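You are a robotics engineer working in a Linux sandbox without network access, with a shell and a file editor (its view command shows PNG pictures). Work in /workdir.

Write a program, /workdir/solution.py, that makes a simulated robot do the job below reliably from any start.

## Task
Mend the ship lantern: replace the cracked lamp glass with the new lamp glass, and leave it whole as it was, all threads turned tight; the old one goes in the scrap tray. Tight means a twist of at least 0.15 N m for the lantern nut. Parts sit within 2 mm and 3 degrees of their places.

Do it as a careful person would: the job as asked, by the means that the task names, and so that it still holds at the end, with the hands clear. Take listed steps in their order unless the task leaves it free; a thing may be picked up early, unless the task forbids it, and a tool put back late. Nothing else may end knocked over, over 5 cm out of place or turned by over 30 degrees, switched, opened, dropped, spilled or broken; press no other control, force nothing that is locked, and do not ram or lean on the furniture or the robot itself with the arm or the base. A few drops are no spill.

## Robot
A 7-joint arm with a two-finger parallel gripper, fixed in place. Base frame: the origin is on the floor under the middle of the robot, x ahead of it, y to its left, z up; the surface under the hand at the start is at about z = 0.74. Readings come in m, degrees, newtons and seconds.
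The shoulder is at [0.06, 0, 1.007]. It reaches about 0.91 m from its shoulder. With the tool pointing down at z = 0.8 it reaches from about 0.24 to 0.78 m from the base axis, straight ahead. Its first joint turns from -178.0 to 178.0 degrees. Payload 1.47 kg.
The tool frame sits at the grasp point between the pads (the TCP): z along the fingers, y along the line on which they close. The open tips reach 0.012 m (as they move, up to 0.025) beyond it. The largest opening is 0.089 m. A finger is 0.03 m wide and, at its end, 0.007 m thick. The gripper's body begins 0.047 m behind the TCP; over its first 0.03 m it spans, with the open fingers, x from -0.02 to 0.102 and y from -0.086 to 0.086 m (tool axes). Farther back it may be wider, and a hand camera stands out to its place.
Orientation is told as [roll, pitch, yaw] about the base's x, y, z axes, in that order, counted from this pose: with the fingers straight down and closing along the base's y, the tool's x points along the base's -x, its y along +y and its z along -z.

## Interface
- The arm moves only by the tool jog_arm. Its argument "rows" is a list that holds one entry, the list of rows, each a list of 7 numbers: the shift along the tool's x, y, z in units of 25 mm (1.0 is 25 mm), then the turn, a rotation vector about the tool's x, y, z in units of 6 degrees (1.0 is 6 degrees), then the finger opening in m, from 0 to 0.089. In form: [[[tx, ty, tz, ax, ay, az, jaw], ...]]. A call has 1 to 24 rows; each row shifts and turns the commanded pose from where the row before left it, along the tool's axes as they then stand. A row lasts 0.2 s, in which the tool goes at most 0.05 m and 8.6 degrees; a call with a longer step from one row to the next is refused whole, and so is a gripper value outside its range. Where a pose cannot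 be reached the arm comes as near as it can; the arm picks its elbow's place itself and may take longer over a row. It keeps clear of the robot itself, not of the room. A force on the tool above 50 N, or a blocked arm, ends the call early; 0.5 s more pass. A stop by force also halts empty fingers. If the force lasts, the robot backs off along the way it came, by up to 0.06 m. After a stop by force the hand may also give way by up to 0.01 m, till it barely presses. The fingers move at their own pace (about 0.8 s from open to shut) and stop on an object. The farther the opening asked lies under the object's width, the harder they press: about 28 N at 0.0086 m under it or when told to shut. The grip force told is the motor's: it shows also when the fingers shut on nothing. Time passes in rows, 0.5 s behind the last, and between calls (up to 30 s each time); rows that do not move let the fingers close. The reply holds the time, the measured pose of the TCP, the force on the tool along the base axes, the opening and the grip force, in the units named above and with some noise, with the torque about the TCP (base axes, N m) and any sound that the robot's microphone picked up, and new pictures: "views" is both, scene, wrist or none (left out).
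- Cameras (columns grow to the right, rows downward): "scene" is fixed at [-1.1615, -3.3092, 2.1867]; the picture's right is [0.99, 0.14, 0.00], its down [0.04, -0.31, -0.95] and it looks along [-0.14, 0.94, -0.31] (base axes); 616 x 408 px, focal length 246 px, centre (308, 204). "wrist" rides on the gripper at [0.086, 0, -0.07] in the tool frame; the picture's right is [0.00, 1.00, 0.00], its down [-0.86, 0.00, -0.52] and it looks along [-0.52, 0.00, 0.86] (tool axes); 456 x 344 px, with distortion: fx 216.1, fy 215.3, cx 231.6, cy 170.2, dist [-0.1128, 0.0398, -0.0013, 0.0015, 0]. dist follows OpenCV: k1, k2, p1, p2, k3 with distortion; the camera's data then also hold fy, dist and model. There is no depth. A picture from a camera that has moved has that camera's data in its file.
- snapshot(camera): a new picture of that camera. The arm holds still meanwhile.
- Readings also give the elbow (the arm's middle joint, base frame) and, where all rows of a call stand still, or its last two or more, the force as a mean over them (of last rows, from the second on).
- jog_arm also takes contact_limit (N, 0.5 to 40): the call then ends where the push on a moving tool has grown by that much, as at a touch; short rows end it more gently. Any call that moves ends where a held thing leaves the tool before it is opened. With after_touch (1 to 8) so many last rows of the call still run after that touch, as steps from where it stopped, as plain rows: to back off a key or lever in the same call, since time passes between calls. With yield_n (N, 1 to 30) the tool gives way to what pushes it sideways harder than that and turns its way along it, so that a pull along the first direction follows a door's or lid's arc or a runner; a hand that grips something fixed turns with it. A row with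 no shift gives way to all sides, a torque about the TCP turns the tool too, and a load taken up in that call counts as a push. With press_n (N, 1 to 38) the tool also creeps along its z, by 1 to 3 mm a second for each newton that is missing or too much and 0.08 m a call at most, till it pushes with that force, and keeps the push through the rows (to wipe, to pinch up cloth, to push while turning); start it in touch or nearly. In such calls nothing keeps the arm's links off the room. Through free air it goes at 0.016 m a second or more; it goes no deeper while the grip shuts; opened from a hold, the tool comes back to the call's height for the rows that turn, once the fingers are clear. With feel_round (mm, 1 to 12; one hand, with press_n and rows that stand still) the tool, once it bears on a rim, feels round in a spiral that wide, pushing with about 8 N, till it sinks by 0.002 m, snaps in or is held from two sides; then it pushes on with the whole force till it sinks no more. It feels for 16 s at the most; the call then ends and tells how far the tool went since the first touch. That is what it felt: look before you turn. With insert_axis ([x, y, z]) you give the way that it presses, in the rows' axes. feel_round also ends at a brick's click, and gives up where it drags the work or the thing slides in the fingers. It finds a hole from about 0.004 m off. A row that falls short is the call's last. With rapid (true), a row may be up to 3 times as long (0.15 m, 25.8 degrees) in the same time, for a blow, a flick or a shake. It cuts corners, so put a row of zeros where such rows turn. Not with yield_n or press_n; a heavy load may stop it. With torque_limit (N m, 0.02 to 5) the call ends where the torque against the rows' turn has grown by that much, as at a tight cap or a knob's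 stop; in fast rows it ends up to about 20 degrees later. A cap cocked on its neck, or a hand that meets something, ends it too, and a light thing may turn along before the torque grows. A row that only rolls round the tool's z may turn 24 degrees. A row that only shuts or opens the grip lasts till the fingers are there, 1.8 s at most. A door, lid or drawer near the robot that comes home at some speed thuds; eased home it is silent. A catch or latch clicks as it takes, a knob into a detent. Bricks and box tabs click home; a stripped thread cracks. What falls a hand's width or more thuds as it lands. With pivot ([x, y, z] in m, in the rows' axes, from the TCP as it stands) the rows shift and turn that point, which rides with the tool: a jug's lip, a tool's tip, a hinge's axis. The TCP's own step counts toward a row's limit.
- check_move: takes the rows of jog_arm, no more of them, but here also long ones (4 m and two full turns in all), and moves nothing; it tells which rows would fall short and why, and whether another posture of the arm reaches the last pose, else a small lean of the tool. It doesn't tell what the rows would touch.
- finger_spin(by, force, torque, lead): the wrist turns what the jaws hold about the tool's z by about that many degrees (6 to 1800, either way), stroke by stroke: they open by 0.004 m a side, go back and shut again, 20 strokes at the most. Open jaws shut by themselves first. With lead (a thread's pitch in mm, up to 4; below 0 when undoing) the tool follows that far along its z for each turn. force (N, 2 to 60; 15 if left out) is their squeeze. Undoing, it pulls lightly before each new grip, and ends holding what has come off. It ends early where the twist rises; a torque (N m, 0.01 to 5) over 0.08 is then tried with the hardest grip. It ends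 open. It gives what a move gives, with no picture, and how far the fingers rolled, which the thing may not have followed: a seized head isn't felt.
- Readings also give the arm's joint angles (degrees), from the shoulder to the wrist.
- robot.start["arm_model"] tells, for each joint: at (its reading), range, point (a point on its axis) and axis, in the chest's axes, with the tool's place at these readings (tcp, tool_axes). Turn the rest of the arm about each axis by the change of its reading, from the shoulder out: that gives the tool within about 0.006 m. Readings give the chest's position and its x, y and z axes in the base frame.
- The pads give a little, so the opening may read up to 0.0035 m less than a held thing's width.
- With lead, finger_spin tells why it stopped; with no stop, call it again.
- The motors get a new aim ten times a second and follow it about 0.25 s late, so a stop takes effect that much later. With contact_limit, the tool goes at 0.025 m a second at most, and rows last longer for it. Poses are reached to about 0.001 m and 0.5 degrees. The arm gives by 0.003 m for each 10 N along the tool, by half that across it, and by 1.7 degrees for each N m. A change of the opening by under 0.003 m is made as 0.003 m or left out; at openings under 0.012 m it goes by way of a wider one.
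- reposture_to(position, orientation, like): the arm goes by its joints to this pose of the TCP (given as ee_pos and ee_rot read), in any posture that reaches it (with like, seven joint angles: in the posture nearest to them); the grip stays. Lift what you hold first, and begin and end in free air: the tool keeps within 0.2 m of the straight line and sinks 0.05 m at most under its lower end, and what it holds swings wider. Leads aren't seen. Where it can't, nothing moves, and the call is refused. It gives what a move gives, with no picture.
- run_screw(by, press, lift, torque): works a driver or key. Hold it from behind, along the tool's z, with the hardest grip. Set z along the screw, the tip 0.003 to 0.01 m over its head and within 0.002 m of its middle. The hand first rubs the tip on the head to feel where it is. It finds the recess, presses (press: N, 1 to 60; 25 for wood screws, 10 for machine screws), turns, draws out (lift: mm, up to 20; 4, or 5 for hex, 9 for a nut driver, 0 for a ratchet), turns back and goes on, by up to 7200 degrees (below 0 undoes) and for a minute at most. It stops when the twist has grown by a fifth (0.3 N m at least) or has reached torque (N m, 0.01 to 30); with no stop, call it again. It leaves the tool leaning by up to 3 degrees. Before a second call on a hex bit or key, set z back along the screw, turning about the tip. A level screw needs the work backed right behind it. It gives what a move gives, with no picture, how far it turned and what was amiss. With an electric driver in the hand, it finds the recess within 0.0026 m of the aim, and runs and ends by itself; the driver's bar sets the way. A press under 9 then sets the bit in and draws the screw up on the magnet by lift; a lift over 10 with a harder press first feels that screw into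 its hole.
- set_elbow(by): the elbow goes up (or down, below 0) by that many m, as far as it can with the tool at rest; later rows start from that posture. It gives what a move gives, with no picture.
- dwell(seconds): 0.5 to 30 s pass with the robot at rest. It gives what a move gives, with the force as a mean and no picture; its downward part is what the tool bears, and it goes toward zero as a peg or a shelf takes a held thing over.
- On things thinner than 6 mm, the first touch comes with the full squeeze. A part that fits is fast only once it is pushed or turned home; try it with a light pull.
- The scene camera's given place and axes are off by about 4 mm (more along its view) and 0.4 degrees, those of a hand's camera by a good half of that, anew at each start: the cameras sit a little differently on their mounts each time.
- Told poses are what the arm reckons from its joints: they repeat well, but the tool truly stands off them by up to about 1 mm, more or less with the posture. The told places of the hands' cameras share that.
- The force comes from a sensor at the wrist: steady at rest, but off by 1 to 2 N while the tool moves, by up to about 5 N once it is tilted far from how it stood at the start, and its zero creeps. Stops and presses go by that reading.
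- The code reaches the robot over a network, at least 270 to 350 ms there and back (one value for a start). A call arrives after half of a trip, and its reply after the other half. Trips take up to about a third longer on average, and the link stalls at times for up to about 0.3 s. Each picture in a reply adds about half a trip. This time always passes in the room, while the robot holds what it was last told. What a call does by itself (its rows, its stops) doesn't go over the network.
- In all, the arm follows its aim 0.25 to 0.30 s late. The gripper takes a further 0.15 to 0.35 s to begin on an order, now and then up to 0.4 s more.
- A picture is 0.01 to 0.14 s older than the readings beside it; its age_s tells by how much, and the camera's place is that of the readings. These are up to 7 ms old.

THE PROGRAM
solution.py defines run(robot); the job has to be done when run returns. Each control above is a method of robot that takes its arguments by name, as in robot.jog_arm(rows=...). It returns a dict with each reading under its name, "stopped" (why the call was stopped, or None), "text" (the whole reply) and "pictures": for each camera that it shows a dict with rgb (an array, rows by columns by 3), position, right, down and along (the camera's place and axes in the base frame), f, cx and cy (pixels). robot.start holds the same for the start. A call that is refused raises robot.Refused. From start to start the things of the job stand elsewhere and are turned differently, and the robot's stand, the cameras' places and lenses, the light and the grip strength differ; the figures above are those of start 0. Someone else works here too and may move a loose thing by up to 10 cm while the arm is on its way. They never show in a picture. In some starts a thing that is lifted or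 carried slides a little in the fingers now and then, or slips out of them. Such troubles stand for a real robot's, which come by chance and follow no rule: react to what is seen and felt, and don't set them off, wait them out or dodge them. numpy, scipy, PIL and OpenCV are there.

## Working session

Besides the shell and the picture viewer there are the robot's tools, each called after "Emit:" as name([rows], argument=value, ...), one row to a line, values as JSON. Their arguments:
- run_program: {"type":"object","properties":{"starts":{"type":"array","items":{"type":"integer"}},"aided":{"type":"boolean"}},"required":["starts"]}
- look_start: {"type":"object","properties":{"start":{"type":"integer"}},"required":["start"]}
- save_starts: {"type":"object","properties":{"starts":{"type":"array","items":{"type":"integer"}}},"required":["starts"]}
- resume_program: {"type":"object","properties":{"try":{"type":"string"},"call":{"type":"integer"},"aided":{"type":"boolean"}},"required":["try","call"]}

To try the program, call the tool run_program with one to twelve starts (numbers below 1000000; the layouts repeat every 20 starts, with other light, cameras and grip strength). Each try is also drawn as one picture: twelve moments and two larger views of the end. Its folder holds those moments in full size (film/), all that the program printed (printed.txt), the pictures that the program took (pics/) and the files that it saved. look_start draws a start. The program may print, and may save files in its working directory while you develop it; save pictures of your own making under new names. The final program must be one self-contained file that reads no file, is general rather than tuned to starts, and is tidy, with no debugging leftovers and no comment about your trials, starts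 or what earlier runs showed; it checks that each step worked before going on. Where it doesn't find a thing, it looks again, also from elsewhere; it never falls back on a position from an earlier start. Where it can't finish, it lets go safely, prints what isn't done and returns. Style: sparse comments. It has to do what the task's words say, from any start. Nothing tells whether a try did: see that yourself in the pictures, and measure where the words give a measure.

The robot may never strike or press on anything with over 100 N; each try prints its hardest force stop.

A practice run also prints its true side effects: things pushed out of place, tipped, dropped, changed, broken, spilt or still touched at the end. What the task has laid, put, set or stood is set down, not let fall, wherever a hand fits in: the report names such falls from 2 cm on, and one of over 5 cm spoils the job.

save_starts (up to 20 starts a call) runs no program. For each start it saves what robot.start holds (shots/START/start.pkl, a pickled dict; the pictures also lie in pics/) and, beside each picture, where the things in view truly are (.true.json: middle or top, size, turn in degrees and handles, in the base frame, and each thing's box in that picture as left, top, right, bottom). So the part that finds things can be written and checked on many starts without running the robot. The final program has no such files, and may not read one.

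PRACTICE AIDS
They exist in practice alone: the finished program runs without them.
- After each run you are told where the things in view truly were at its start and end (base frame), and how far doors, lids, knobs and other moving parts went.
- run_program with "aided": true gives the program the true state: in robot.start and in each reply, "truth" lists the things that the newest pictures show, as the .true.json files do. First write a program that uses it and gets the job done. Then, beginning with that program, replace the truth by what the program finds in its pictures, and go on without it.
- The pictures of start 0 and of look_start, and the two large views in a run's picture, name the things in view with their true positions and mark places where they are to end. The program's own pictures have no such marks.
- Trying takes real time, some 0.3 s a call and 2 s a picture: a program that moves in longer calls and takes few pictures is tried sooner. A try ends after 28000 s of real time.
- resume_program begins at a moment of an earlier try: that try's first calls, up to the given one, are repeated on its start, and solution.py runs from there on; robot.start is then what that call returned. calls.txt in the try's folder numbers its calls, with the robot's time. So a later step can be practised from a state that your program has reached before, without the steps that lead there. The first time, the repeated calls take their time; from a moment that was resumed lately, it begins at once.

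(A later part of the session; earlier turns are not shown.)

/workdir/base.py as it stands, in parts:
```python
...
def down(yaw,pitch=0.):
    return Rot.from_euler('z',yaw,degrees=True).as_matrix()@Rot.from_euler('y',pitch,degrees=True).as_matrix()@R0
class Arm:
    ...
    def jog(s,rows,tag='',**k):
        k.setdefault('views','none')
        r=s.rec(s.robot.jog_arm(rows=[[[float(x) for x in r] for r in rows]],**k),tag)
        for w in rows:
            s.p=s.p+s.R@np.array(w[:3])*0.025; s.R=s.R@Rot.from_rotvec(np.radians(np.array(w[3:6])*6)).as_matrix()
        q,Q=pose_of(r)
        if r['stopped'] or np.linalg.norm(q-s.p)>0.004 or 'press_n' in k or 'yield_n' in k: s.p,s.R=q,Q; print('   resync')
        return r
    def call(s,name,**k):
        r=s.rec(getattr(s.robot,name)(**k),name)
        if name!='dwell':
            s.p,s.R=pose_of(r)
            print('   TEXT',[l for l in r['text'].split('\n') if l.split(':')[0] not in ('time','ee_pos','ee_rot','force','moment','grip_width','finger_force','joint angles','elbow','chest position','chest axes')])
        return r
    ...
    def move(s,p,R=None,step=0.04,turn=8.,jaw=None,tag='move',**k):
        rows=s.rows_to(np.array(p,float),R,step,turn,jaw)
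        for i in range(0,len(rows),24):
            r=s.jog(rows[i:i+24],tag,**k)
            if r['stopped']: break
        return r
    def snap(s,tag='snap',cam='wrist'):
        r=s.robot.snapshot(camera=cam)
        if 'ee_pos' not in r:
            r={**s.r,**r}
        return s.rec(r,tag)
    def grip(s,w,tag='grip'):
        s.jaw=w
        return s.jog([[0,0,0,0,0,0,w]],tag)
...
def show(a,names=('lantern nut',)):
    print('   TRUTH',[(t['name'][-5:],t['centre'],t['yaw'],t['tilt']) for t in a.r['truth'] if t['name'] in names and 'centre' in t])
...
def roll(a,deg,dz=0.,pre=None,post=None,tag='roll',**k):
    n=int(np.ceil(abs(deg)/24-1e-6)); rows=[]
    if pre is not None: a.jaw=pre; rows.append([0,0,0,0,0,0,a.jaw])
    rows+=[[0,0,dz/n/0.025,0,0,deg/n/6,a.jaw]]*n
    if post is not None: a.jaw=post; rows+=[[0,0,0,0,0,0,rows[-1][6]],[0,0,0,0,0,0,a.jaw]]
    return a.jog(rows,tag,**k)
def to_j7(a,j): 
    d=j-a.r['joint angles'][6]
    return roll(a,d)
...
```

```bash
cd /workdir; grep -vE '^(move|grip|turned|above|up|carry|parked|hood)' runs/007_start0/printed.txt | tr -s ' ' | cut -c1-170 | head -34
```

```text
roll t 5.9 [0.455, -0.5081, 0.9301] [-0.1, 0.1, -14.2] F [-0.1, -0.1, -0.4] M [0.01, -0.01, 0.0] w 0.0356 0.1 J4,7 71.2 141.3 
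turn t 13.1 [0.4554, -0.5081, 0.8764] [0.1, -0.2, -86.2] F [-0.3, 0.4, 1.7] M [-0.03, -0.04, -0.03] w 0.0248 17.9 J4,7 75.2 -126.9 
back t 18.0 [0.4554, -0.5079, 0.8752] [0.1, -0.1, -14.4] F [0.1, -0.4, -0.3] M [0.08, 0.02, -0.01] w 0.036 0.1 J4,7 76.7 141.2 
 TRUTH [('n nut', [0.455, -0.508, 0.852], 145.0, 0), ('n nut', [0.37, -0.571, 0.851], -143.0, 0)]
turn t 23.4 [0.4551, -0.5077, 0.8773] [0.0, -0.3, -86.4] F [-0.5, 0.0, 1.6] M [0.07, 0.05, 0.02] w 0.0232 16.4 J4,7 75.1 -126.7 
back t 28.2 [0.4552, -0.5082, 0.8769] [-0.1, -0.1, -14.6] F [-0.1, -0.5, -0.2] M [0.08, 0.0, -0.01] w 0.0356 0.1 J4,7 76.8 141.8 
turn t 33.8 [0.4553, -0.508, 0.8785] [0.2, -0.1, -86.3] F [-0.5, 0.2, 1.8] M [0.0, -0.01, -0.01] w 0.0248 16.4 J4,7 75.1 -127.0 
back t 38.8 [0.455, -0.508, 0.8778] [0.0, 0.2, -14.5] F [-0.1, 0.2, -0.2] M [-0.02, 0.0, 0.0] w 0.036 0.2 J4,7 76.3 141.1 
turn t 43.8 [0.4552, -0.5076, 0.8788] [0.0, -0.2, -86.1] F [-1.3, 0.7, 1.7] M [0.04, -0.02, -0.02] w 0.024 16.4 J4,7 75.0 -127.3 
back t 48.5 [0.4554, -0.5081, 0.8789] [0.0, -0.2, -14.7] F [-0.2, -0.2, 0.4] M [0.02, -0.03, 0.0] w 0.0356 0.0 J4,7 76.6 141.9 
 TRUTH [('n nut', [0.455, -0.507, 0.854], -72.0, 0), ('n nut', [0.37, -0.571, 0.851], -143.0, 0)]
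turn t 54.0 [0.4552, -0.5082, 0.88] [0.1, -0.2, -86.4] F [-0.4, -0.4, 2.1] M [0.05, 0.01, -0.02] w 0.0232 16.3 J4,7 74.9 -126.9 
back t 59.3 [0.4551, -0.5077, 0.8785] [0.0, 0.0, -14.5] F [-0.4, 0.1, -0.9] M [-0.02, -0.06, 0.0] w 0.0356 0.0 J4,7 76.5 141.3 
turn t 64.5 [0.455, -0.5078, 0.8806] [0.2, -0.2, -86.2] F [-0.9, 0.3, 1.8] M [0.01, -0.06, -0.03] w 0.0248 16.5 J4,7 75.0 -127.1 
back t 69.3 [0.4553, -0.5076, 0.8793] [0.2, 0.0, -14.4] F [-0.2, 0.4, -0.4] M [-0.06, -0.03, -0.01] w 0.036 0.1 J4,7 76.4 141.4 
turn t 74.5 [0.4554, -0.5075, 0.882] [0.1, -0.3, -86.2] F [-1.2, 0.5, 1.9] M [-0.03, -0.07, 0.0] w 0.0244 16.5 J4,7 75.0 -127.1 
back t 79.2 [0.4547, -0.5077, 0.8812] [-0.1, 0.0, -14.4] F [-0.7, 0.8, -0.4] M [-0.13, -0.08, 0.0] w 0.0356 0.2 J4,7 76.5 141.7 
 TRUTH [('n nut', [0.455, -0.507, 0.857], 62.0, 0), ('n nut', [0.371, -0.571, 0.851], -143.0, 0)]
finger_spin t 152.6 [0.4556, -0.507, 0.884] [0.1, -0.1, 165.3] F [-0.5, 0.0, -0.1] M [-0.02, -0.07, 0.0] w 0.0368 0.0 J4,7 76.0 -37.2 
 TEXT ['mean force: [-0.47, 0.08, -0.15]', 'fingers rolled: -900.0', 'strokes: 6']
 TRUTH [('n nut', [0.455, -0.507, 0.857], 14.0, 0), ('n nut', [0.371, -0.571, 0.851], -142.0, 0)]
roll t 157.5 [0.455, -0.507, 0.9135] [0.0, 0.1, 36.9] F [-0.6, -0.1, -0.7] M [0.0, -0.08, 0.01] w 0.018 0.1 J4,7 73.2 83.1 
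 TRUTH [('n nut', [0.455, -0.507, 0.857], 14.0, 0)]
 resync
 TRUTH []
 TRUTH []
roll t 174.0 [0.3704, -0.571, 0.93] [-0.1, 0.0, -35.1] F [-0.1, -0.3, -1.0] M [0.05, -0.02, -0.01] w 0.036 0.0 J4,7 67.5 140.1 
turn t 181.3 [0.3701, -0.5697, 0.8762] [0.0, 0.2, -106.6] F [-1.1, 3.2, 0.4] M [-0.01, -0.08, -0.02] w 0.0232 15.2 J4,7 74.3 -130.7 
back t 186.2 [0.3703, -0.5711, 0.8757] [0.3, -0.1, -35.2] F [0.0, -0.7, -0.1] M [0.06, 0.0, -0.01] w 0.0356 0.2 J4,7 72.9 138.6 
 TRUTH [('n nut', [0.455, -0.507, 0.857], 13.0, 0), ('n nut', [0.37, -0.571, 0.852], 141.0, 0)]
turn t 191.9 [0.3697, -0.5714, 0.8771] [0.0, 0.3, -106.9] F [-3.7, 1.2, 1.8] M [0.02, -0.01, 0.02] w 0.0248 16.7 J4,7 73.5 -130.6 
back t 197.4 [0.3705, -0.571, 0.8767] [0.0, -0.2, -35.0] F [-0.3, -0.1, -0.1] M [0.01, -0.04, 0.0] w 0.036 0.0 J4,7 73.0 137.9 
turn t 202.4 [0.3699, -0.5713, 0.8784] [-0.1, -0.1, -106.9] F [-1.7, 1.1, 2.0] M [-0.06, -0.03, -0.02] w 0.024 16.3 J4,7 73.9 -130.8 
back t 207.2 [0.3693, -0.5713, 0.877] [0.1, 0.0, -35.2] F [-0.7, -0.3, -0.1] M [0.03, -0.1, 0.0] w 0.0364 0.1 J4,7 72.7 137.7 
```

```bash
cd /workdir; tr -s ' ' < runs/007_start0/printed.txt | cut -c1-150 | sed 's/ M \[[^]]*\]//' | awk '/finger_spin t 152/{f=1} f' | grep -vE '^(turn|back|turned) ' | awk 'NR<8 || NR>38' | head -42; python3 -c "
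import pickle,cv2,numpy as np
L=pickle.load(open('runs/007_start0/log.pkl','rb'))
print([(i,l['tag']) for i,l in enumerate(L)])
sel=[3,4,11,12,13,14,15,16,18,20,23,24]
def f(i):
    im=cv2.resize(L[i]['pics']['wrist']['rgb'][20:330,70:390,::-1],None,fx=1.45,fy=1.45,interpolation=cv2.INTER_CUBIC); cv2.putText(im,'%d %s'%(i,L[i]['tag']),(5,25),0,0.8,(0,255,255),2); return im
ims=[f(i) for i in sel]
cv2.imwrite('my/a.png',np.vstack([np.hstack(ims[i:i+4]) for i in (0,4,8)]))
"
```

```text
finger_spin t 152.6 [0.4556, -0.507, 0.884] [0.1, -0.1, 165.3] F [-0.5, 0.0, -0.1] w 0.0368 0.0 J4,7 76.0 -37.2 
 TEXT ['mean force: [-0.47, 0.08, -0.15]', 'fingers rolled: -900.0', 'strokes: 6']
move t 154.9 [0.4556, -0.5068, 0.9145] [0.1, -0.1, 165.3] F [-0.3, 0.1, -0.5] w 0.018 0.0 J4,7 73.3 -37.2 
up t 154.9 [0.4556, -0.5068, 0.9145] [0.1, -0.1, 165.3] F [-0.3, 0.1, -0.5] w 0.018 0.0 J4,7 73.3 -37.2 
 TRUTH [('n nut', [0.455, -0.507, 0.857], 14.0, 0), ('n nut', [0.371, -0.571, 0.851], -142.0, 0)]
roll t 157.5 [0.455, -0.507, 0.9135] [0.0, 0.1, 36.9] F [-0.6, -0.1, -0.7] w 0.018 0.1 J4,7 73.2 83.1 
move t 159.4 [0.3502, -0.3732, 0.9195] [-0.2, 0.1, 37.2] F [-0.5, 0.2, -0.4] w 0.018 0.0 J4,7 121.1 89.1 
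move t 248.3 [0.3697, -0.5716, 0.8821] [0.2, 0.0, -35.2] F [-0.5, 0.3, -0.3] w 0.0356 0.0 J4,7 72.1 138.0 
 TRUTH [('n nut', [0.455, -0.507, 0.857], 13.0, 0), ('n nut', [0.37, -0.571, 0.857], 50.0, 0)]
finger_spin t 259.7 [0.37, -0.5708, 0.8871] [0.0, -0.1, -84.8] F [-0.5, 0.3, -0.7] w 0.0248 27.5 J4,7 73.4 -151.9 STOP it has co
 TEXT ['fingers rolled: -310.0', 'strokes: 2', 'stopped: it has come off its thread and is still held']
move t 262.0 [0.3709, -0.5705, 0.9171] [0.0, -0.1, -84.8] F [-0.1, -0.3, -0.9] w 0.0248 16.8 J4,7 70.2 -152.2 
up t 262.0 [0.3709, -0.5705, 0.9171] [0.0, -0.1, -84.8] F [-0.1, -0.3, -0.9] w 0.0248 16.8 J4,7 70.2 -152.2 
 TRUTH [('n nut', [0.455, -0.507, 0.857], 13.0, 0), ('n nut', [0.371, -0.57, 0.892], 0.0, 0)]
roll t 265.4 [0.3707, -0.5703, 0.9171] [-0.1, -0.1, 37.1] F [-0.3, 0.2, -0.8] w 0.0248 16.8 J4,7 69.9 71.4 
move t 267.5 [0.2721, -0.4325, 0.9198] [-0.1, -0.1, 37.3] F [-0.4, -0.2, -0.3] w 0.0248 17.1 J4,7 118.9 75.4 
carry t 267.5 [0.2721, -0.4325, 0.9198] [-0.1, -0.1, 37.3] F [-0.4, -0.2, -0.3] w 0.0248 17.1 J4,7 118.9 75.4 
 TRUTH [('n nut', [0.455, -0.507, 0.857], 13.0, 0), ('n nut', [0.272, -0.432, 0.895], 122.0, 0)]
move t 269.6 [0.2707, -0.4336, 0.7855] [-0.1, -0.1, 37.2] F [-0.4, 0.1, -0.6] w 0.0248 17.0 J4,7 125.2 65.2 
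move t 271.8 [0.2716, -0.4333, 0.7721] [-0.1, -0.1, 37.2] F [-0.4, 0.0, -0.1] w 0.0248 17.3 J4,7 125.3 64.0 STOP stopped in row 
 resync
grip t 273.3 [0.2716, -0.4332, 0.7721] [-0.1, -0.1, 37.2] F [-0.5, 0.1, -0.3] w 0.04 0.0 J4,7 125.3 64.0 
parked t 273.3 [0.2716, -0.4332, 0.7721] [-0.1, -0.1, 37.2] F [-0.5, 0.1, -0.3] w 0.04 0.0 J4,7 125.3 64.0 
 TRUTH [('n nut', [0.271, -0.433, 0.747], 122.0, 0)]
move t 275.1 [0.2712, -0.4331, 0.8306] [-0.2, -0.1, 37.2] F [-0.4, 0.3, 0.2] w 0.04 0.0 J4,7 124.5 69.0 
parked_above t 275.1 [0.2712, -0.4331, 0.8306] [-0.2, -0.1, 37.2] F [-0.4, 0.3, 0.2] w 0.04 0.0 J4,7 124.5 69.0 
 TRUTH [('n nut', [0.271, -0.433, 0.747], 122.0, 0)]
move t 277.1 [0.2709, -0.4328, 0.9296] [-0.2, 0.0, 37.2] F [-0.6, 0.2, 0.2] w 0.04 0.0 J4,7 118.2 75.7 
move t 280.5 [0.4127, -0.5393, 0.9388] [0.2, -0.3, 126.5] F [-0.3, 0.0, -0.4] w 0.05 0.1 J4,7 69.0 -9.6 
hood_above t 280.5 [0.4127, -0.5393, 0.9388] [0.2, -0.3, 126.5] F [-0.3, 0.0, -0.4] w 0.05 0.1 J4,7 69.0 -9.6 
move t 284.0 [0.4126, -0.5391, 0.8861] [0.2, -0.3, 126.5] F [-0.3, -0.1, -0.3] w 0.05 0.1 J4,7 74.8 -10.2 
hood_at t 284.0 [0.4126, -0.5391, 0.8861] [0.2, -0.3, 126.5] F [-0.3, -0.1, -0.3] w 0.05 0.1 J4,7 74.8 -10.2 
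grip t 286.6 [0.4132, -0.5393, 0.8867] [0.2, -0.2, 126.5] F [0.1, -0.1, -0.3] w 0.0316 28.1 J4,7 74.7 -10.1 
hood_held t 286.6 [0.4132, -0.5393, 0.8867] [0.2, -0.2, 126.5] F [0.1, -0.1, -0.3] w 0.0316 28.1 J4,7 74.7 -10.1 
dwell t 288.9 [0.4131, -0.5394, 0.8867] [0.2, -0.2, 126.4] F [-0.2, -0.1, -0.3] w 0.0316 27.4 J4,7 74.7 -10.1 
move t 290.7 [0.4123, -0.5389, 0.8935] [0.3, -0.2, 126.4] F [-0.7, 0.5, -1.9] w 0.0316 27.8 J4,7 74.5 -10.0 STOP stopped in ro
 resync
dwell t 292.5 [0.4125, -0.5387, 0.8931] [0.2, -0.3, 126.4] F [-0.5, 0.2, -1.5] w 0.0316 27.6 J4,7 74.4 -10.1 
hood_up t 292.5 [0.4125, -0.5387, 0.8931] [0.2, -0.3, 126.4] F [-0.5, 0.2, -1.5] w 0.0316 27.6 J4,7 74.4 -10.1 
 TRUTH [('ntern', [0.412, -0.539, 0.799], -143.0, 0), (' hood', [0.412, -0.539, 0.866], -143.0, 1), ('glass', [0.412, -0.539, 0.801], -143.0, 0)]
move t 294.9 [0.4131, -0.5396, 0.9405] [0.0, -0.1, 126.6] F [-0.1, 0.4, -2.9] w 0.0316 27.7 J4,7 69.0 -9.7 
hood_up2 t 294.9 [0.4131, -0.5396, 0.9405] [0.0, -0.1, 126.6] F [-0.1, 0.4, -2.9] w 0.0316 27.7 J4,7 69.0 -9.7 
[(0, 'above'), (1, 'turned'), (2, 'turned'), (3, 'turned'), (4, 'up'), (5, 'carry'), (6, 'parked'), (7, 'parked_above'), (8, 'above'), (9, 'turned'), (10, 'turned'), (11, 'turned'), (12, 'up'), (13, 'carry'), (14, 'parked'), (15, 'parked_above'), (16, 'hood_above'), (17, 'hood_at'), (18, 'hood_held'), (19, 'hood_up'), (20, 'hood_up2'), (21, 'hood_carry'), (22, 'hood_parked'), (23, 'hood_parked_above'), (24, 'glass_above'), (25, 'glass_above2')]
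```

View /workdir/my/a.png

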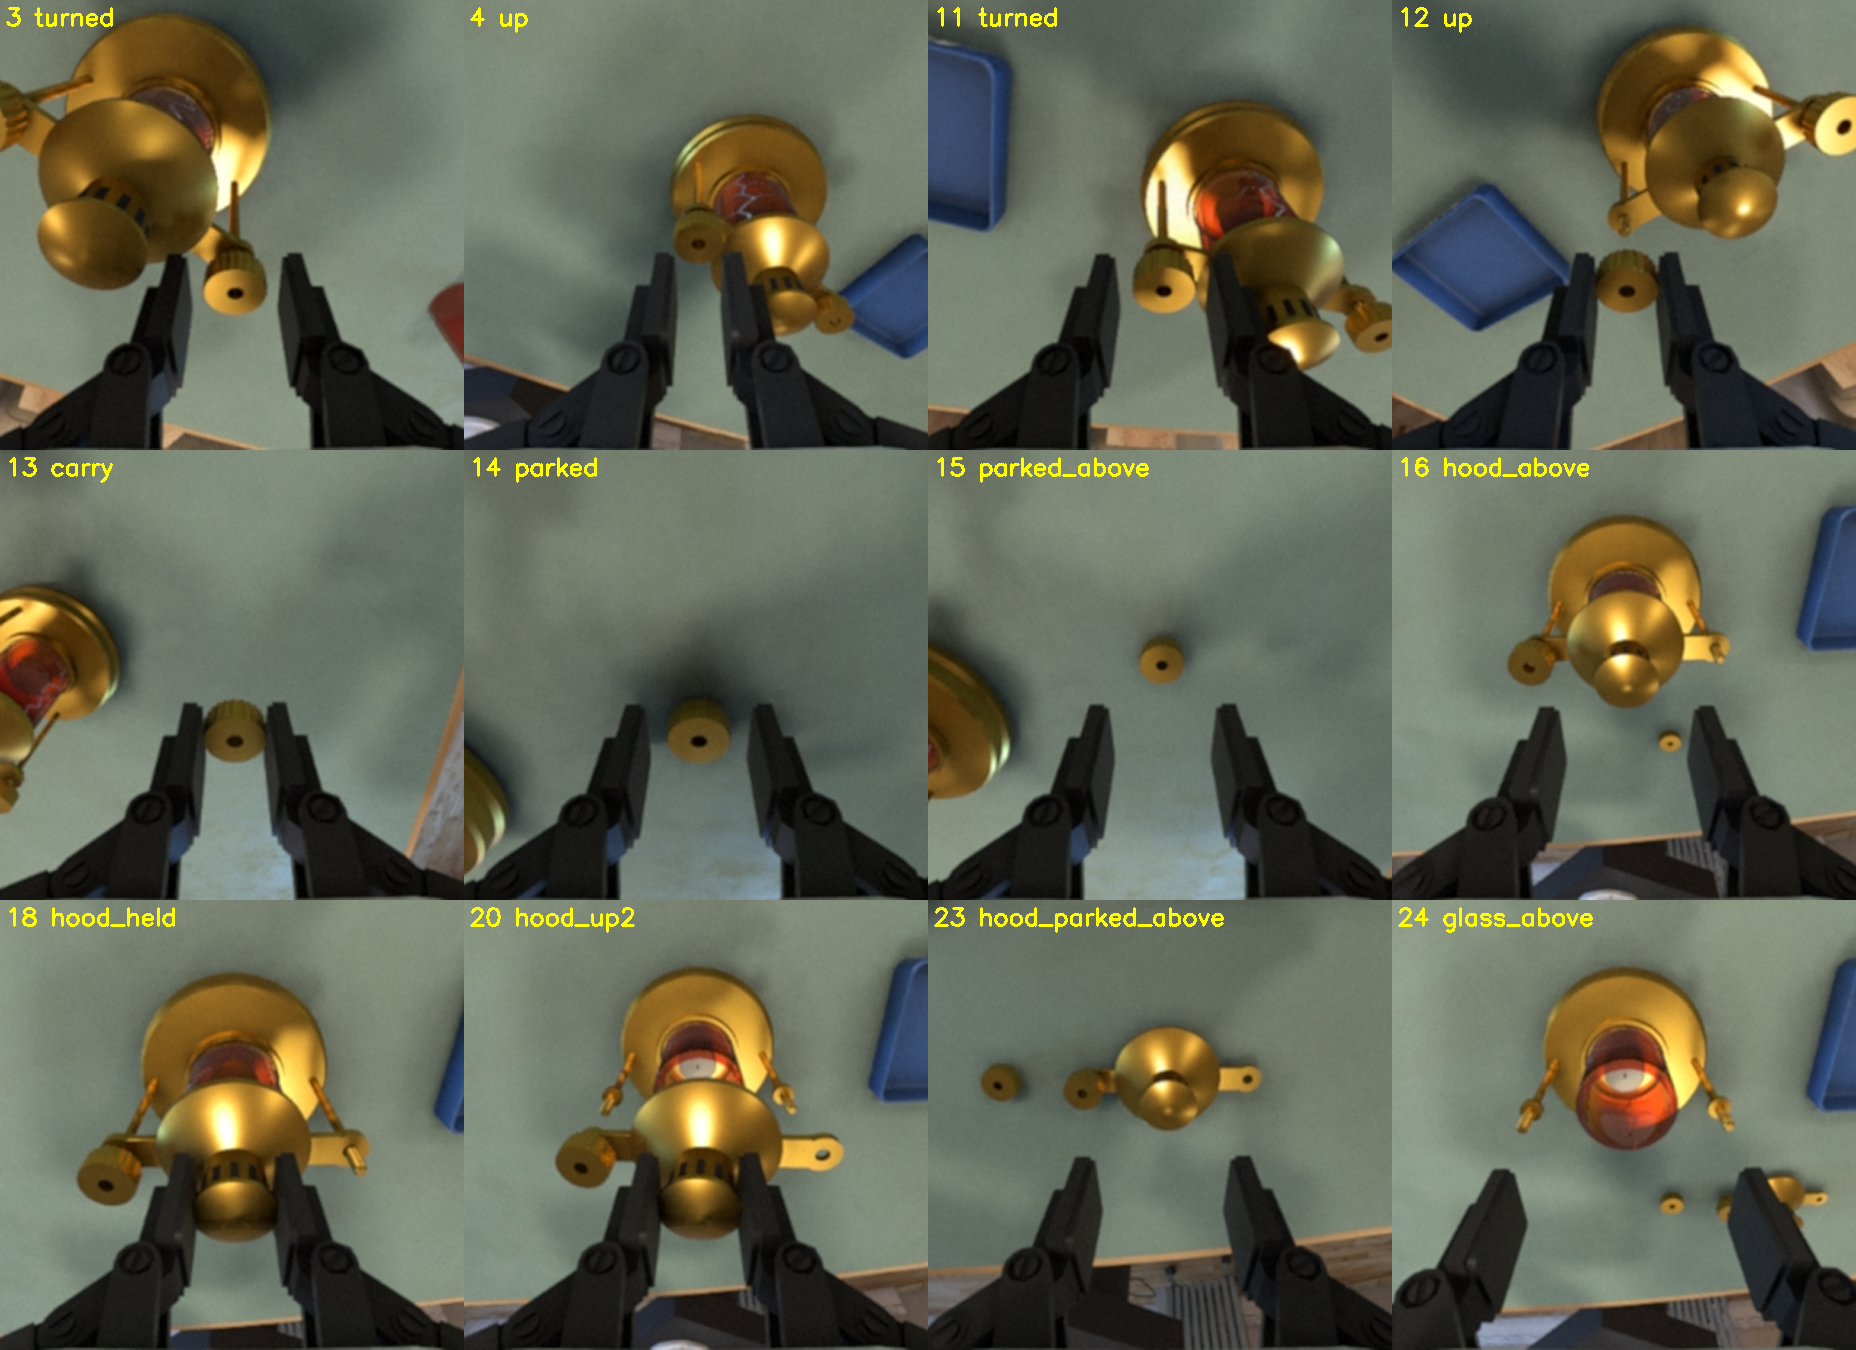

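```bash
cd /workdir
cat base.py > solution.py; cat >> solution.py <<'EOF'
def run(robot):
    a=Arm(robot); a.jaw=0.08
    c=np.array([0.4118,-0.5392,0]); ly=-143.0
    u=np.array([np.cos(np.radians(ly)),np.sin(np.radians(ly)),0]); v=np.array([u[1],-u[0],0])
    Z=lambda z:np.array([0,0,z])
    ALL=('ship lantern','cracked lamp glass','new lamp glass','lantern hood','lantern nut')
    W=lambda: a.call('dwell',seconds=0.5)
    a.move(c+Z(0.88),down(37),jaw=0.075); a.snap('g0')
    a.move(c+Z(0.835),step=0.01,contact_limit=4); a.snap('g1'); W()
    a.grip(0.048); a.snap('g2'); W()
    a.move(c+Z(0.85),step=0.003,contact_limit=8); W(); show(a,ALL) if 0 else 0
    a.move(c+Z(0.90),step=0.02); a.snap('g3'); show(a,ALL)
    a.move(c+Z(0.95)); a.snap('g4')
    T=np.array([0.238,-0.691,0])
    a.move(T+[-0.005,0.02,0.93]); a.snap('g5')
    a.move(T+[-0.005,0.02,0.83]); a.move(T+[-0.005,0.02,0.80],step=0.003,contact_limit=2); W()
    a.grip(0.075); a.snap('g6'); show(a,ALL)
    a.move(T+[-0.005,0.02,0.88]); a.snap('g7')
    a.move(T+[-0.005,0.02,0.93])
    for yw in (37,127,217):
        a.move(c+Z(0.90),down(yw)); a.snap('seat%d'%yw)
    G=np.array([0.646,-0.327,0])
    a.move(G+Z(0.90),down(37)); a.snap('n0')
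    a.move(G+Z(0.85)); a.snap('n1')
    a.move(G+Z(0.811),step=0.01,contact_limit=4)
    a.grip(0.048); a.snap('n2')
    a.move(G+Z(0.85),step=0.02); a.snap('n3'); W()
    a.move([0.55,-0.35,0.95]); a.snap('n4')
    a.move(c+Z(0.95)); a.snap('n5')
    a.move(c+Z(0.87)); a.snap('n6'); show(a,ALL)
    for off in (0.004,0.002,0.001,0):
        a.move(c+Z(0.855)+u*off)
        a.move(c+Z(0.828)+u*off,step=0.003,contact_limit=2,tag='seat off %g'%off); W()
        a.snap('n7'); show(a,ALL)
        if off: a.move(a.p*[1,1,0]+Z(0.855))
    a.grip(0.075); a.snap('n8'); show(a,ALL)
    a.move(c+Z(0.92)); a.snap('n9')
    n=np.array([0.2225,-0.4685,0])
    a.move(n+Z(0.92),down(37),jaw=0.036); a.move(n+Z(0.83)); a.snap('e0')
    a.move(n+Z(0.783),step=0.01,contact_limit=3); a.grip(0.016); a.snap('e1')
    a.move(n+Z(0.83)); a.move([0.32,-0.39,0.83]); a.move([0.32,-0.39,0.785]); a.move([0.32,-0.39,0.76],step=0.003,contact_limit=2); a.grip(0.036)
    a.move([0.32,-0.39,0.85]); a.snap('e2'); show(a,ALL)
    h=np.array([0.181,-0.502,0])
    a.move(h+Z(0.87),down(128),jaw=0.05); a.snap('h0'); show(a,ALL)
    a.move(h+Z(0.7937),step=0.01,contact_limit=3); a.grip(0.0); a.snap('h1')
    a.move(h+Z(0.85),step=0.02); a.snap('h2'); show(a,ALL)
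    a.move(h+Z(0.93)); a.move(c+Z(0.93),down(127)); a.snap('h3'); show(a,ALL)
    a.move(c+Z(0.912),step=0.01); a.snap('h4'); show(a,ALL)
    a.move(c+Z(0.88),step=0.003,contact_limit=3); W(); a.snap('h5'); show(a,ALL)
EOF
```

```text
(no output)
```

Emit:
resume_program(try="007_start0", call=121, aided=true)

```text
start 0: the program ran to its end; ended at 460 s after 97 calls; force stops 0; side effects: ship hood is still touched; picture: runs/008_start0/film.png
truly, at the start (base frame, m): ship lantern middle [0.413, -0.539, 0.799], turned -143.0 degrees; new lamp glass middle [0.646, -0.327, 0.777], turned 20.0 degrees; lantern hood middle [0.413, -0.539, 0.86], turned -143.0 degrees; lantern nut middle [0.455, -0.508, 0.851], turned -143.0 degrees; lantern nut middle [0.37, -0.571, 0.851], turned -143.0 degrees; cracked lamp glass middle [0.413, -0.539, 0.801], turned -143.0 degrees; scrap tray top [0.238, -0.691, 0.744], turned -141.0 degrees
truly, at the end (base frame, m): ship lantern middle [0.412, -0.539, 0.799], turned -143.0 degrees; new lamp glass middle [0.412, -0.539, 0.801], turned 21.0 degrees; lantern hood middle [0.412, -0.539, 0.86], turned -143.0 degrees; lantern nut middle [0.32, -0.39, 0.747], turned 13.0 degrees; cracked lamp glass middle [0.233, -0.671, 0.781], turned -143.0 degrees; scrap tray top [0.238, -0.691, 0.744], turned -141.0 degrees; scrap tray middle [0.238, -0.691, 0.754], turned -141.0 degrees
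 [-0.4, -0.3, -0.3] M [0.08, -0.08, -0.02] w 0.0316 27.9 J4,7 117.2 -37.5   
h1 t 446.0 [0.1803, -0.5016, 0.7945] [-0.2, 0.2, 127.9] F [-0.4, -0.3, -0.3] M [0.08, -0.08, -0.02] w 0.0316 27.9 J4,7 117.2 -37.5   
move t 448.0 [0.1809, -0.5012, 0.8511] [-0.1, 0.2, 127.9] F [-0.1, -0.1, -2.0] M [0.01, -0.03, -0.02] w 0.0316 28.1 J4,7 115.6 -34.0   
h2 t 448.0 [0.1809, -0.5012, 0.8511] [-0.1, 0.2, 127.9] F [-0.1, -0.1, -2.0] M [0.01, -0.03, -0.02] w 0.0316 28.1 J4,7 115.6 -34.0   
   TRUTH [('ntern', [0.412, -0.539, 0.799], -143.0, 0), ('glass', [0.412, -0.539, 0.801], 21.0, 0), (' hood', [0.181, -0.501, 0.823], -142.0, 0), ('n nut', [0.32, -0.39, 0.747], 13.0, 0), ('n nut', [0.271, -0.433, 0.747], 122.0, 0)]
move t 450.0 [0.1804, -0.5011, 0.9308] [-0.1, 0.2, 127.9] F [0.0, -0.1, -1.7] M [-0.01, -0.01, -0.02] w 0.0316 28.1 J4,7 110.1 -30.2   
move t 452.1 [0.4108, -0.5386, 0.9313] [0.1, 0.3, 126.8] F [0.0, -0.4, -2.0] M [0.04, -0.01, -0.02] w 0.0316 27.9 J4,7 71.5 -11.8   
h3 t 452.1 [0.4108, -0.5386, 0.9313] [0.1, 0.3, 126.8] F [0.0, -0.4, -2.0] M [0.04, -0.01, -0.02] w 0.0316 27.9 J4,7 71.5 -11.8   
   TRUTH [('ntern', [0.412, -0.539, 0.799], -143.0, 0), ('glass', [0.412, -0.539, 0.801], 21.0, 0), (' hood', [0.411, -0.538, 0.903], -143.0, 0), ('glass', [0.233, -0.671, 0.781], -143.0, 0)]
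move t 453.9 [0.4117, -0.5385, 0.9134] [0.1, 0.3, 126.8] F [-0.3, 0.1, -2.0] M [-0.03, -0.05, -0.02] w 0.0316 27.8 J4,7 73.4 -12.1   
h4 t 453.9 [0.4117, -0.5385, 0.9134] [0.1, 0.3, 126.8] F [-0.3, 0.1, -2.0] M [-0.03, -0.05, -0.02] w 0.0316 27.8 J4,7 73.4 -12.1   
   TRUTH [('ntern', [0.412, -0.539, 0.799], -143.0, 0), ('glass', [0.412, -0.539, 0.801], 21.0, 0), (' hood', [0.412, -0.539, 0.886], -143.0, 0), ('glass', [0.233, -0.671, 0.781], -143.0, 0)]
move t 457.6 [0.412, -0.5387, 0.8875] [0.0, 0.3, 126.8] F [-0.4, -0.1, 0.0] M [0.05, -0.12, -0.01] w 0.0316 27.6 J4,7 75.8 -12.6 STOP stopped in row 11: the force on the tool changed by as much as was asked; the commanded po 
   resync
dwell t 458.9 [0.4119, -0.5387, 0.8875] [0.0, 0.3, 126.8] F [-0.1, -0.1, -0.1] M [0.04, -0.12, -0.02] w 0.0316 28.0 J4,7 75.8 -12.6   
h5 t 458.9 [0.4119, -0.5387, 0.8875] [0.0, 0.3, 126.8] F [-0.1, -0.1, -0.1] M [0.04, -0.12, -0.02] w 0.0316 28.0 J4,7 75.8 -12.6   
   TRUTH [('ntern', [0.412, -0.539, 0.799], -143.0, 0), ('glass', [0.412, -0.539, 0.801], 21.0, 0), (' hood', [0.412, -0.539, 0.86], -143.0, 0), ('n nut', [0.32, -0.39, 0.747], 13.0, 0), ('glass', [0.233, -0.671, 0.781], -143.0, 0)]
```

```bash
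cd /workdir; cat > mont.py <<'EOF'
import pickle,cv2,numpy as np,sys
L=pickle.load(open(f'runs/{sys.argv[1]}/log.pkl','rb'))
tags=sys.argv[2].split(','); nc=int(sys.argv[3]) if len(sys.argv)>3 else 4
box=[int(x) for x in sys.argv[4].split(',')] if len(sys.argv)>4 else [70,20,390,330]
def f(t):
    i=int(t) if t.lstrip('-').isdigit() else [k for k,l in enumerate(L) if l['tag']==t][0]
    s=1500/nc/(box[2]-box[0])
    im=cv2.resize(L[i]['pics']['wrist']['rgb'][box[1]:box[3],box[0]:box[2],::-1],None,fx=s,fy=s,interpolation=cv2.INTER_CUBIC); cv2.putText(im,'%d %s'%(i,L[i]['tag']),(5,22),0,0.7,(0,255,255),2); return im
ims=[f(t) for t in tags]
while len(ims)%nc: ims.append(ims[0]*0)
cv2.imwrite('my/a.png',np.vstack([np.hstack(ims[i:i+nc]) for i in range(0,len(ims),nc)]))
EOF
tr -s ' ' < runs/008_start0/printed.txt | sed 's/ M \[[^]]*\]//; s/J4,7.*STOP.*/STOP/; s/J4,7.*//' | grep -E 'dwell|STOP|TRUTH|grip' | cut -c1-260 | head -36; python3 mont.py 008_start0 g2,g4,g6,seat127,n1,n3,n6,n7,n9,h2,h4,h5
```

```text
dwell t 325.4 [0.4131, -0.5388, 0.8342] [0.1, 0.1, 36.8] F [0.1, 0.5, 0.0] w 0.0752 0.1 
grip t 327.5 [0.4131, -0.5388, 0.8343] [0.1, 0.1, 36.8] F [0.0, 0.3, 0.0] w 0.056 21.7 
dwell t 329.4 [0.4131, -0.5388, 0.8343] [0.1, 0.1, 36.8] F [0.1, 0.4, 0.0] w 0.056 22.5 
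dwell t 332.8 [0.4122, -0.5391, 0.8488] [0.1, 0.1, 36.8] F [-0.2, 0.1, -1.1] w 0.056 22.1 
 TRUTH [('ntern', [0.412, -0.539, 0.799], -143.0, 0), ('glass', [0.646, -0.327, 0.777], 20.0, 0), (' hood', [0.181, -0.502, 0.766], -142.0, 0), ('n nut', [0.222, -0.468, 0.758], 19.0, 0), ('n nut', [0.271, -0.433, 0.747], 122.0, 0), ('glass', [0.411, -0.539, 0
move t 343.9 [0.2345, -0.6703, 0.8142] [-0.1, 0.0, 36.9] F [-0.2, 0.2, 0.1] w 0.056 22.2 STOP
dwell t 345.2 [0.2345, -0.6703, 0.8142] [-0.1, 0.0, 36.9] F [-0.1, 0.1, 0.0] w 0.056 21.6 
grip t 347.7 [0.2332, -0.6705, 0.8142] [-0.1, 0.0, 36.9] F [0.0, 0.3, -0.2] w 0.0752 0.1 
 TRUTH [('ntern', [0.412, -0.539, 0.799], -143.0, 0), ('glass', [0.646, -0.327, 0.777], 20.0, 0), (' hood', [0.181, -0.502, 0.766], -142.0, 0), ('n nut', [0.222, -0.468, 0.758], 19.0, 0), ('glass', [0.233, -0.671, 0.781], -143.0, 0)]
grip t 376.1 [0.6447, -0.3269, 0.8113] [0.1, -0.2, 37.1] F [-0.1, -0.2, -0.5] w 0.0544 16.3 
dwell t 379.8 [0.6451, -0.3269, 0.8504] [0.1, -0.2, 37.1] F [-0.2, -0.2, -1.4] w 0.0544 16.5 
 TRUTH [('ntern', [0.412, -0.539, 0.799], -143.0, 0), ('glass', [0.41, -0.538, 0.836], 20.0, 0), (' hood', [0.181, -0.502, 0.766], -142.0, 0), ('n nut', [0.222, -0.468, 0.758], 19.0, 0), ('n nut', [0.271, -0.433, 0.747], 122.0, 0)]
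seat off 0.004 t 390.1 [0.4069, -0.5418, 0.841] [0.1, 0.0, 37.0] F [-0.1, 0.1, -0.4] w 0.0544 16.5 STOP
dwell t 391.5 [0.4069, -0.5418, 0.841] [0.1, 0.0, 37.0] F [-0.4, 0.3, -0.6] w 0.0544 16.7 
 TRUTH [('ntern', [0.412, -0.539, 0.799], -143.0, 0), ('glass', [0.407, -0.541, 0.807], 20.0, 0), ('n nut', [0.271, -0.433, 0.747], 122.0, 0)]
seat off 0.002 t 396.7 [0.4109, -0.54, 0.8395] [0.1, -0.1, 37.0] F [0.3, 0.2, -0.5] w 0.0544 16.0 STOP
dwell t 398.0 [0.4109, -0.54, 0.8395] [0.1, -0.1, 37.0] F [0.3, 0.3, -0.6] w 0.0544 16.1 
 TRUTH [('ntern', [0.412, -0.539, 0.799], -143.0, 0), ('glass', [0.411, -0.539, 0.806], 20.0, 0), ('n nut', [0.271, -0.433, 0.747], 122.0, 0)]
seat off 0.001 t 403.4 [0.4112, -0.5394, 0.8355] [0.1, -0.1, 37.0] F [0.6, 0.4, -0.4] w 0.0544 15.9 STOP
dwell t 404.7 [0.4109, -0.5393, 0.8355] [0.0, -0.2, 37.0] F [1.9, 0.5, -0.4] w 0.0544 16.5 
 TRUTH [('ntern', [0.412, -0.539, 0.799], -143.0, 0), ('glass', [0.411, -0.539, 0.802], 20.0, 0), ('n nut', [0.271, -0.433, 0.747], 122.0, 0)]
seat off 0 t 410.4 [0.4111, -0.5398, 0.8352] [0.1, 0.0, 37.0] F [0.4, 0.0, -0.2] w 0.0544 16.4 STOP
dwell t 411.7 [0.4111, -0.5398, 0.8352] [0.1, 0.0, 37.0] F [0.4, 0.0, -0.4] w 0.0544 16.4 
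 TRUTH [('ntern', [0.412, -0.539, 0.799], -143.0, 0), ('glass', [0.412, -0.539, 0.802], 21.0, 0), ('n nut', [0.271, -0.433, 0.747], 122.0, 0)]
grip t 413.9 [0.4111, -0.5398, 0.8352] [0.1, 0.0, 37.0] F [0.0, 0.0, -0.4] w 0.0748 0.1 
 TRUTH [('ntern', [0.412, -0.539, 0.799], -143.0, 0), ('glass', [0.412, -0.539, 0.801], 21.0, 0), ('n nut', [0.271, -0.433, 0.747], 122.0, 0)]
grip t 425.5 [0.2227, -0.4677, 0.7833] [0.1, 0.0, 37.0] F [0.0, -0.2, -0.3] w 0.0232 19.6 
move t 432.6 [0.3199, -0.3898, 0.7724] [0.1, 0.0, 37.0] F [-0.7, 0.0, -0.4] w 0.0232 19.4 STOP
grip t 434.3 [0.3199, -0.3898, 0.7724] [0.1, 0.0, 37.0] F [-0.5, 0.0, -0.6] w 0.0356 0.1 
 TRUTH [('ntern', [0.412, -0.539, 0.799], -143.0, 0), ('glass', [0.412, -0.539, 0.801], 21.0, 0), (' hood', [0.181, -0.502, 0.766], -142.0, 0), ('n nut', [0.32, -0.39, 0.747], 13.0, 0), ('n nut', [0.271, -0.433, 0.747], 122.0, 0)]
 TRUTH [('ntern', [0.412, -0.539, 0.799], -143.0, 0), ('glass', [0.412, -0.539, 0.801], 21.0, 0), (' hood', [0.181, -0.502, 0.766], -142.0, 0), ('n nut', [0.32, -0.39, 0.747], 13.0, 0), ('n nut', [0.271, -0.433, 0.747], 122.0, 0)]
grip t 446.0 [0.1803, -0.5016, 0.7945] [-0.2, 0.2, 127.9] F [-0.4, -0.3, -0.3] w 0.0316 27.9 
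 TRUTH [('ntern', [0.412, -0.539, 0.799], -143.0, 0), ('glass', [0.412, -0.539, 0.801], 21.0, 0), (' hood', [0.181, -0.501, 0.823], -142.0, 0), ('n nut', [0.32, -0.39, 0.747], 13.0, 0), ('n nut', [0.271, -0.433, 0.747], 122.0, 0)]
 TRUTH [('ntern', [0.412, -0.539, 0.799], -143.0, 0), ('glass', [0.412, -0.539, 0.801], 21.0, 0), (' hood', [0.411, -0.538, 0.903], -143.0, 0), ('glass', [0.233, -0.671, 0.781], -143.0, 0)]
 TRUTH [('ntern', [0.412, -0.539, 0.799], -143.0, 0), ('glass', [0.412, -0.539, 0.801], 21.0, 0), (' hood', [0.412, -0.539, 0.886], -143.0, 0), ('glass', [0.233, -0.671, 0.781], -143.0, 0)]
move t 457.6 [0.412, -0.5387, 0.8875] [0.0, 0.3, 126.8] F [-0.4, -0.1, 0.0] w 0.0316 27.6 STOP
```

View /workdir/my/a.png

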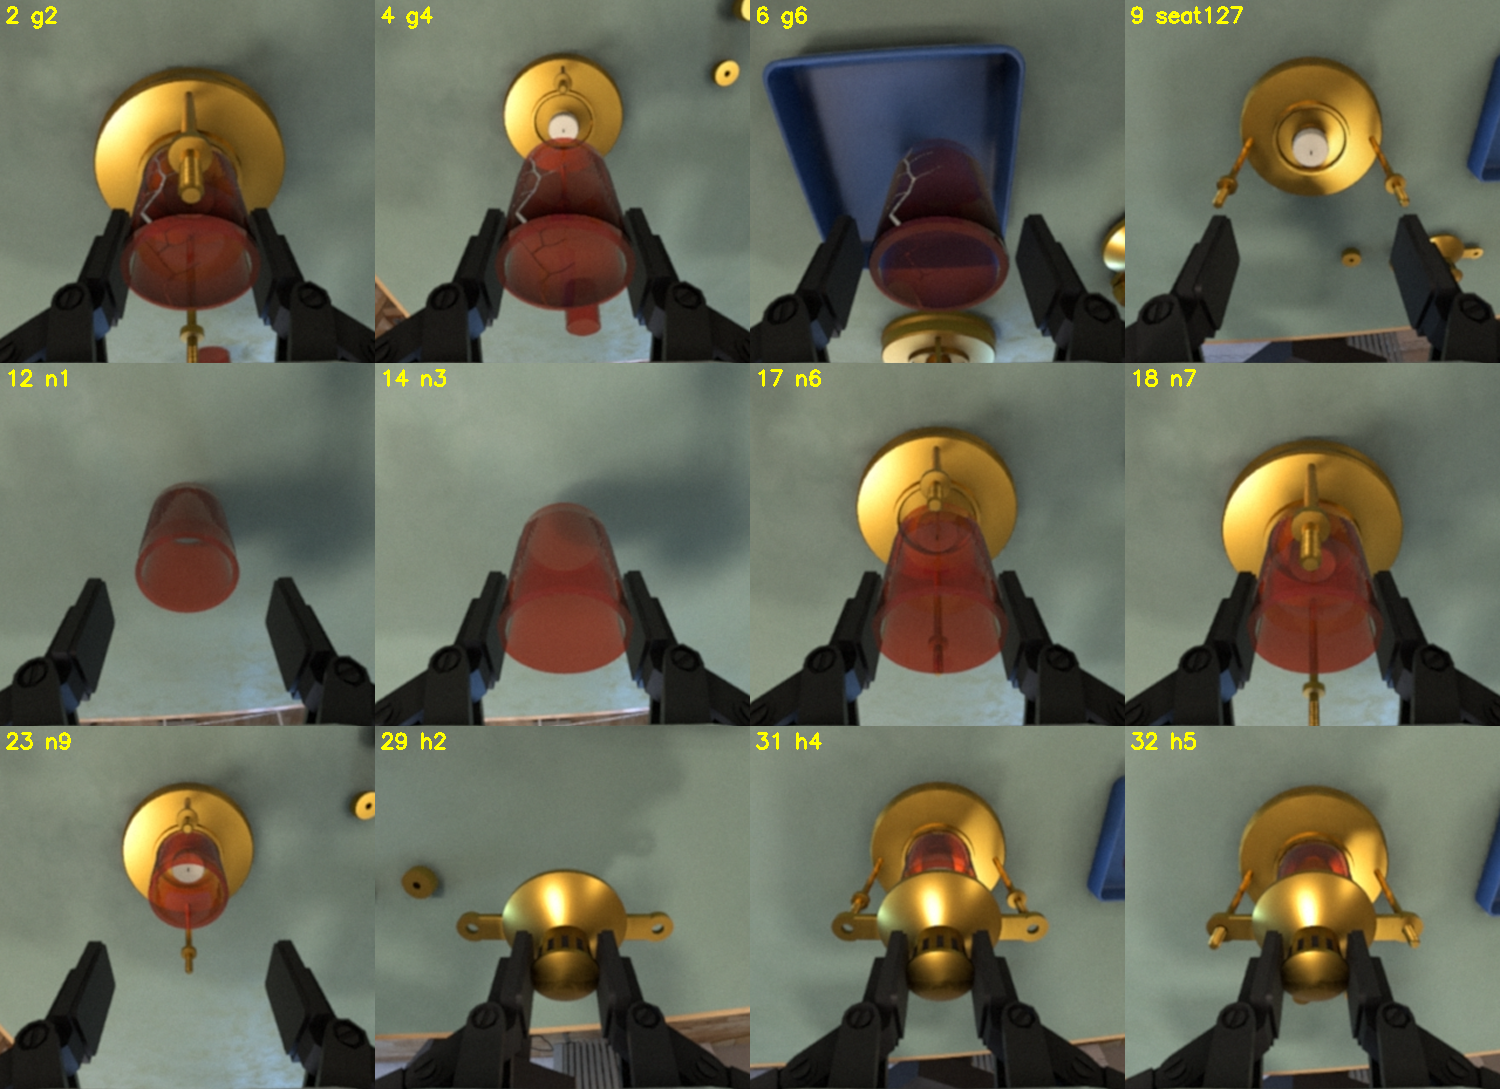

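```bash
cd /workdir
tail -4 runs/008_start0/calls.txt; head -3 runs/008_start0/calls.txt
cat base.py > solution.py; cat >> solution.py <<'EOF'
def run(robot):
    a=Arm(robot); a.jaw=0.0
    c=np.array([0.4118,-0.5392,0]); ly=-143.0
    u=np.array([np.cos(np.radians(ly)),np.sin(np.radians(ly)),0]); v=np.array([u[1],-u[0],0])
    Z=lambda z:np.array([0,0,z])
    ALL=('ship lantern','lantern nut')
    W=lambda: a.call('dwell',seconds=0.5)
    a.grip(0.05); a.move(c+Z(0.94),down(127)); a.snap('h6'); a.move(c+Z(0.94),down(37)); a.snap('h7')
    n=np.array([0.32,-0.39,0]); r=c-0.053*u
    a.move(n+Z(0.94),down(37),jaw=0.036); a.move(n+Z(0.83)); a.snap('p0')
    a.move(n+Z(0.7693),step=0.01,contact_limit=3); a.grip(0.016); a.snap('p1')
    a.move(n+Z(0.93)); a.move(r+Z(0.93),down(127)); a.move(r+Z(0.90)); a.snap('p2'); show(a,ALL)
    for off in (0.003,0.002,0.0015,0.001,0):
        a.move(r+Z(0.892)+v*off); W()
        a.move(r+Z(0.872)+v*off,step=0.002,contact_limit=2,tag='rod off %g'%off); W()
        a.snap('p3'); show(a,ALL)
        if off: a.move(a.p*[1,1,0]+Z(0.892))
    for i in range(3):
        roll(a,48,dz=0.0003,torque_limit=0.1); W(); a.snap('p4'); show(a,ALL)
    a.grip(0.036); a.snap('p5'); show(a,ALL)
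    for i in range(8):
        a.move(r+Z(0.8805-0.0007*i)); to_j7(a,-144)
        rr=roll(a,288,dz=0.0008,pre=0.016,tag='turn',torque_limit=0.08)
        if rr['stopped']: print(rr['text'].split('\n')[-1]); W(); a.snap('p6'); show(a,ALL); break
        a.grip(0.036); a.snap('p6'); show(a,ALL)
    a.grip(0.036); a.move(r+Z(0.8763),a.R); to_j7(a,-60); a.grip(0.0); W()
    for i in range(12):
        rr=a.jog([[0,0,0,0,0,0.5,0.0]]*2,'tight'); rr=W()
        if abs(rr['moment'][2])>0.35: break
    a.snap('p7'); show(a,ALL)
    a.grip(0.036); a.snap('p8'); show(a,ALL)
EOF
```

```text
215 454.2 s snapshot
216 457.6 s jog_arm
217 458.9 s dwell
218 459.2 s snapshot
1 3.2 s jog_arm
2 3.5 s snapshot
3 5.9 s jog_arm
```

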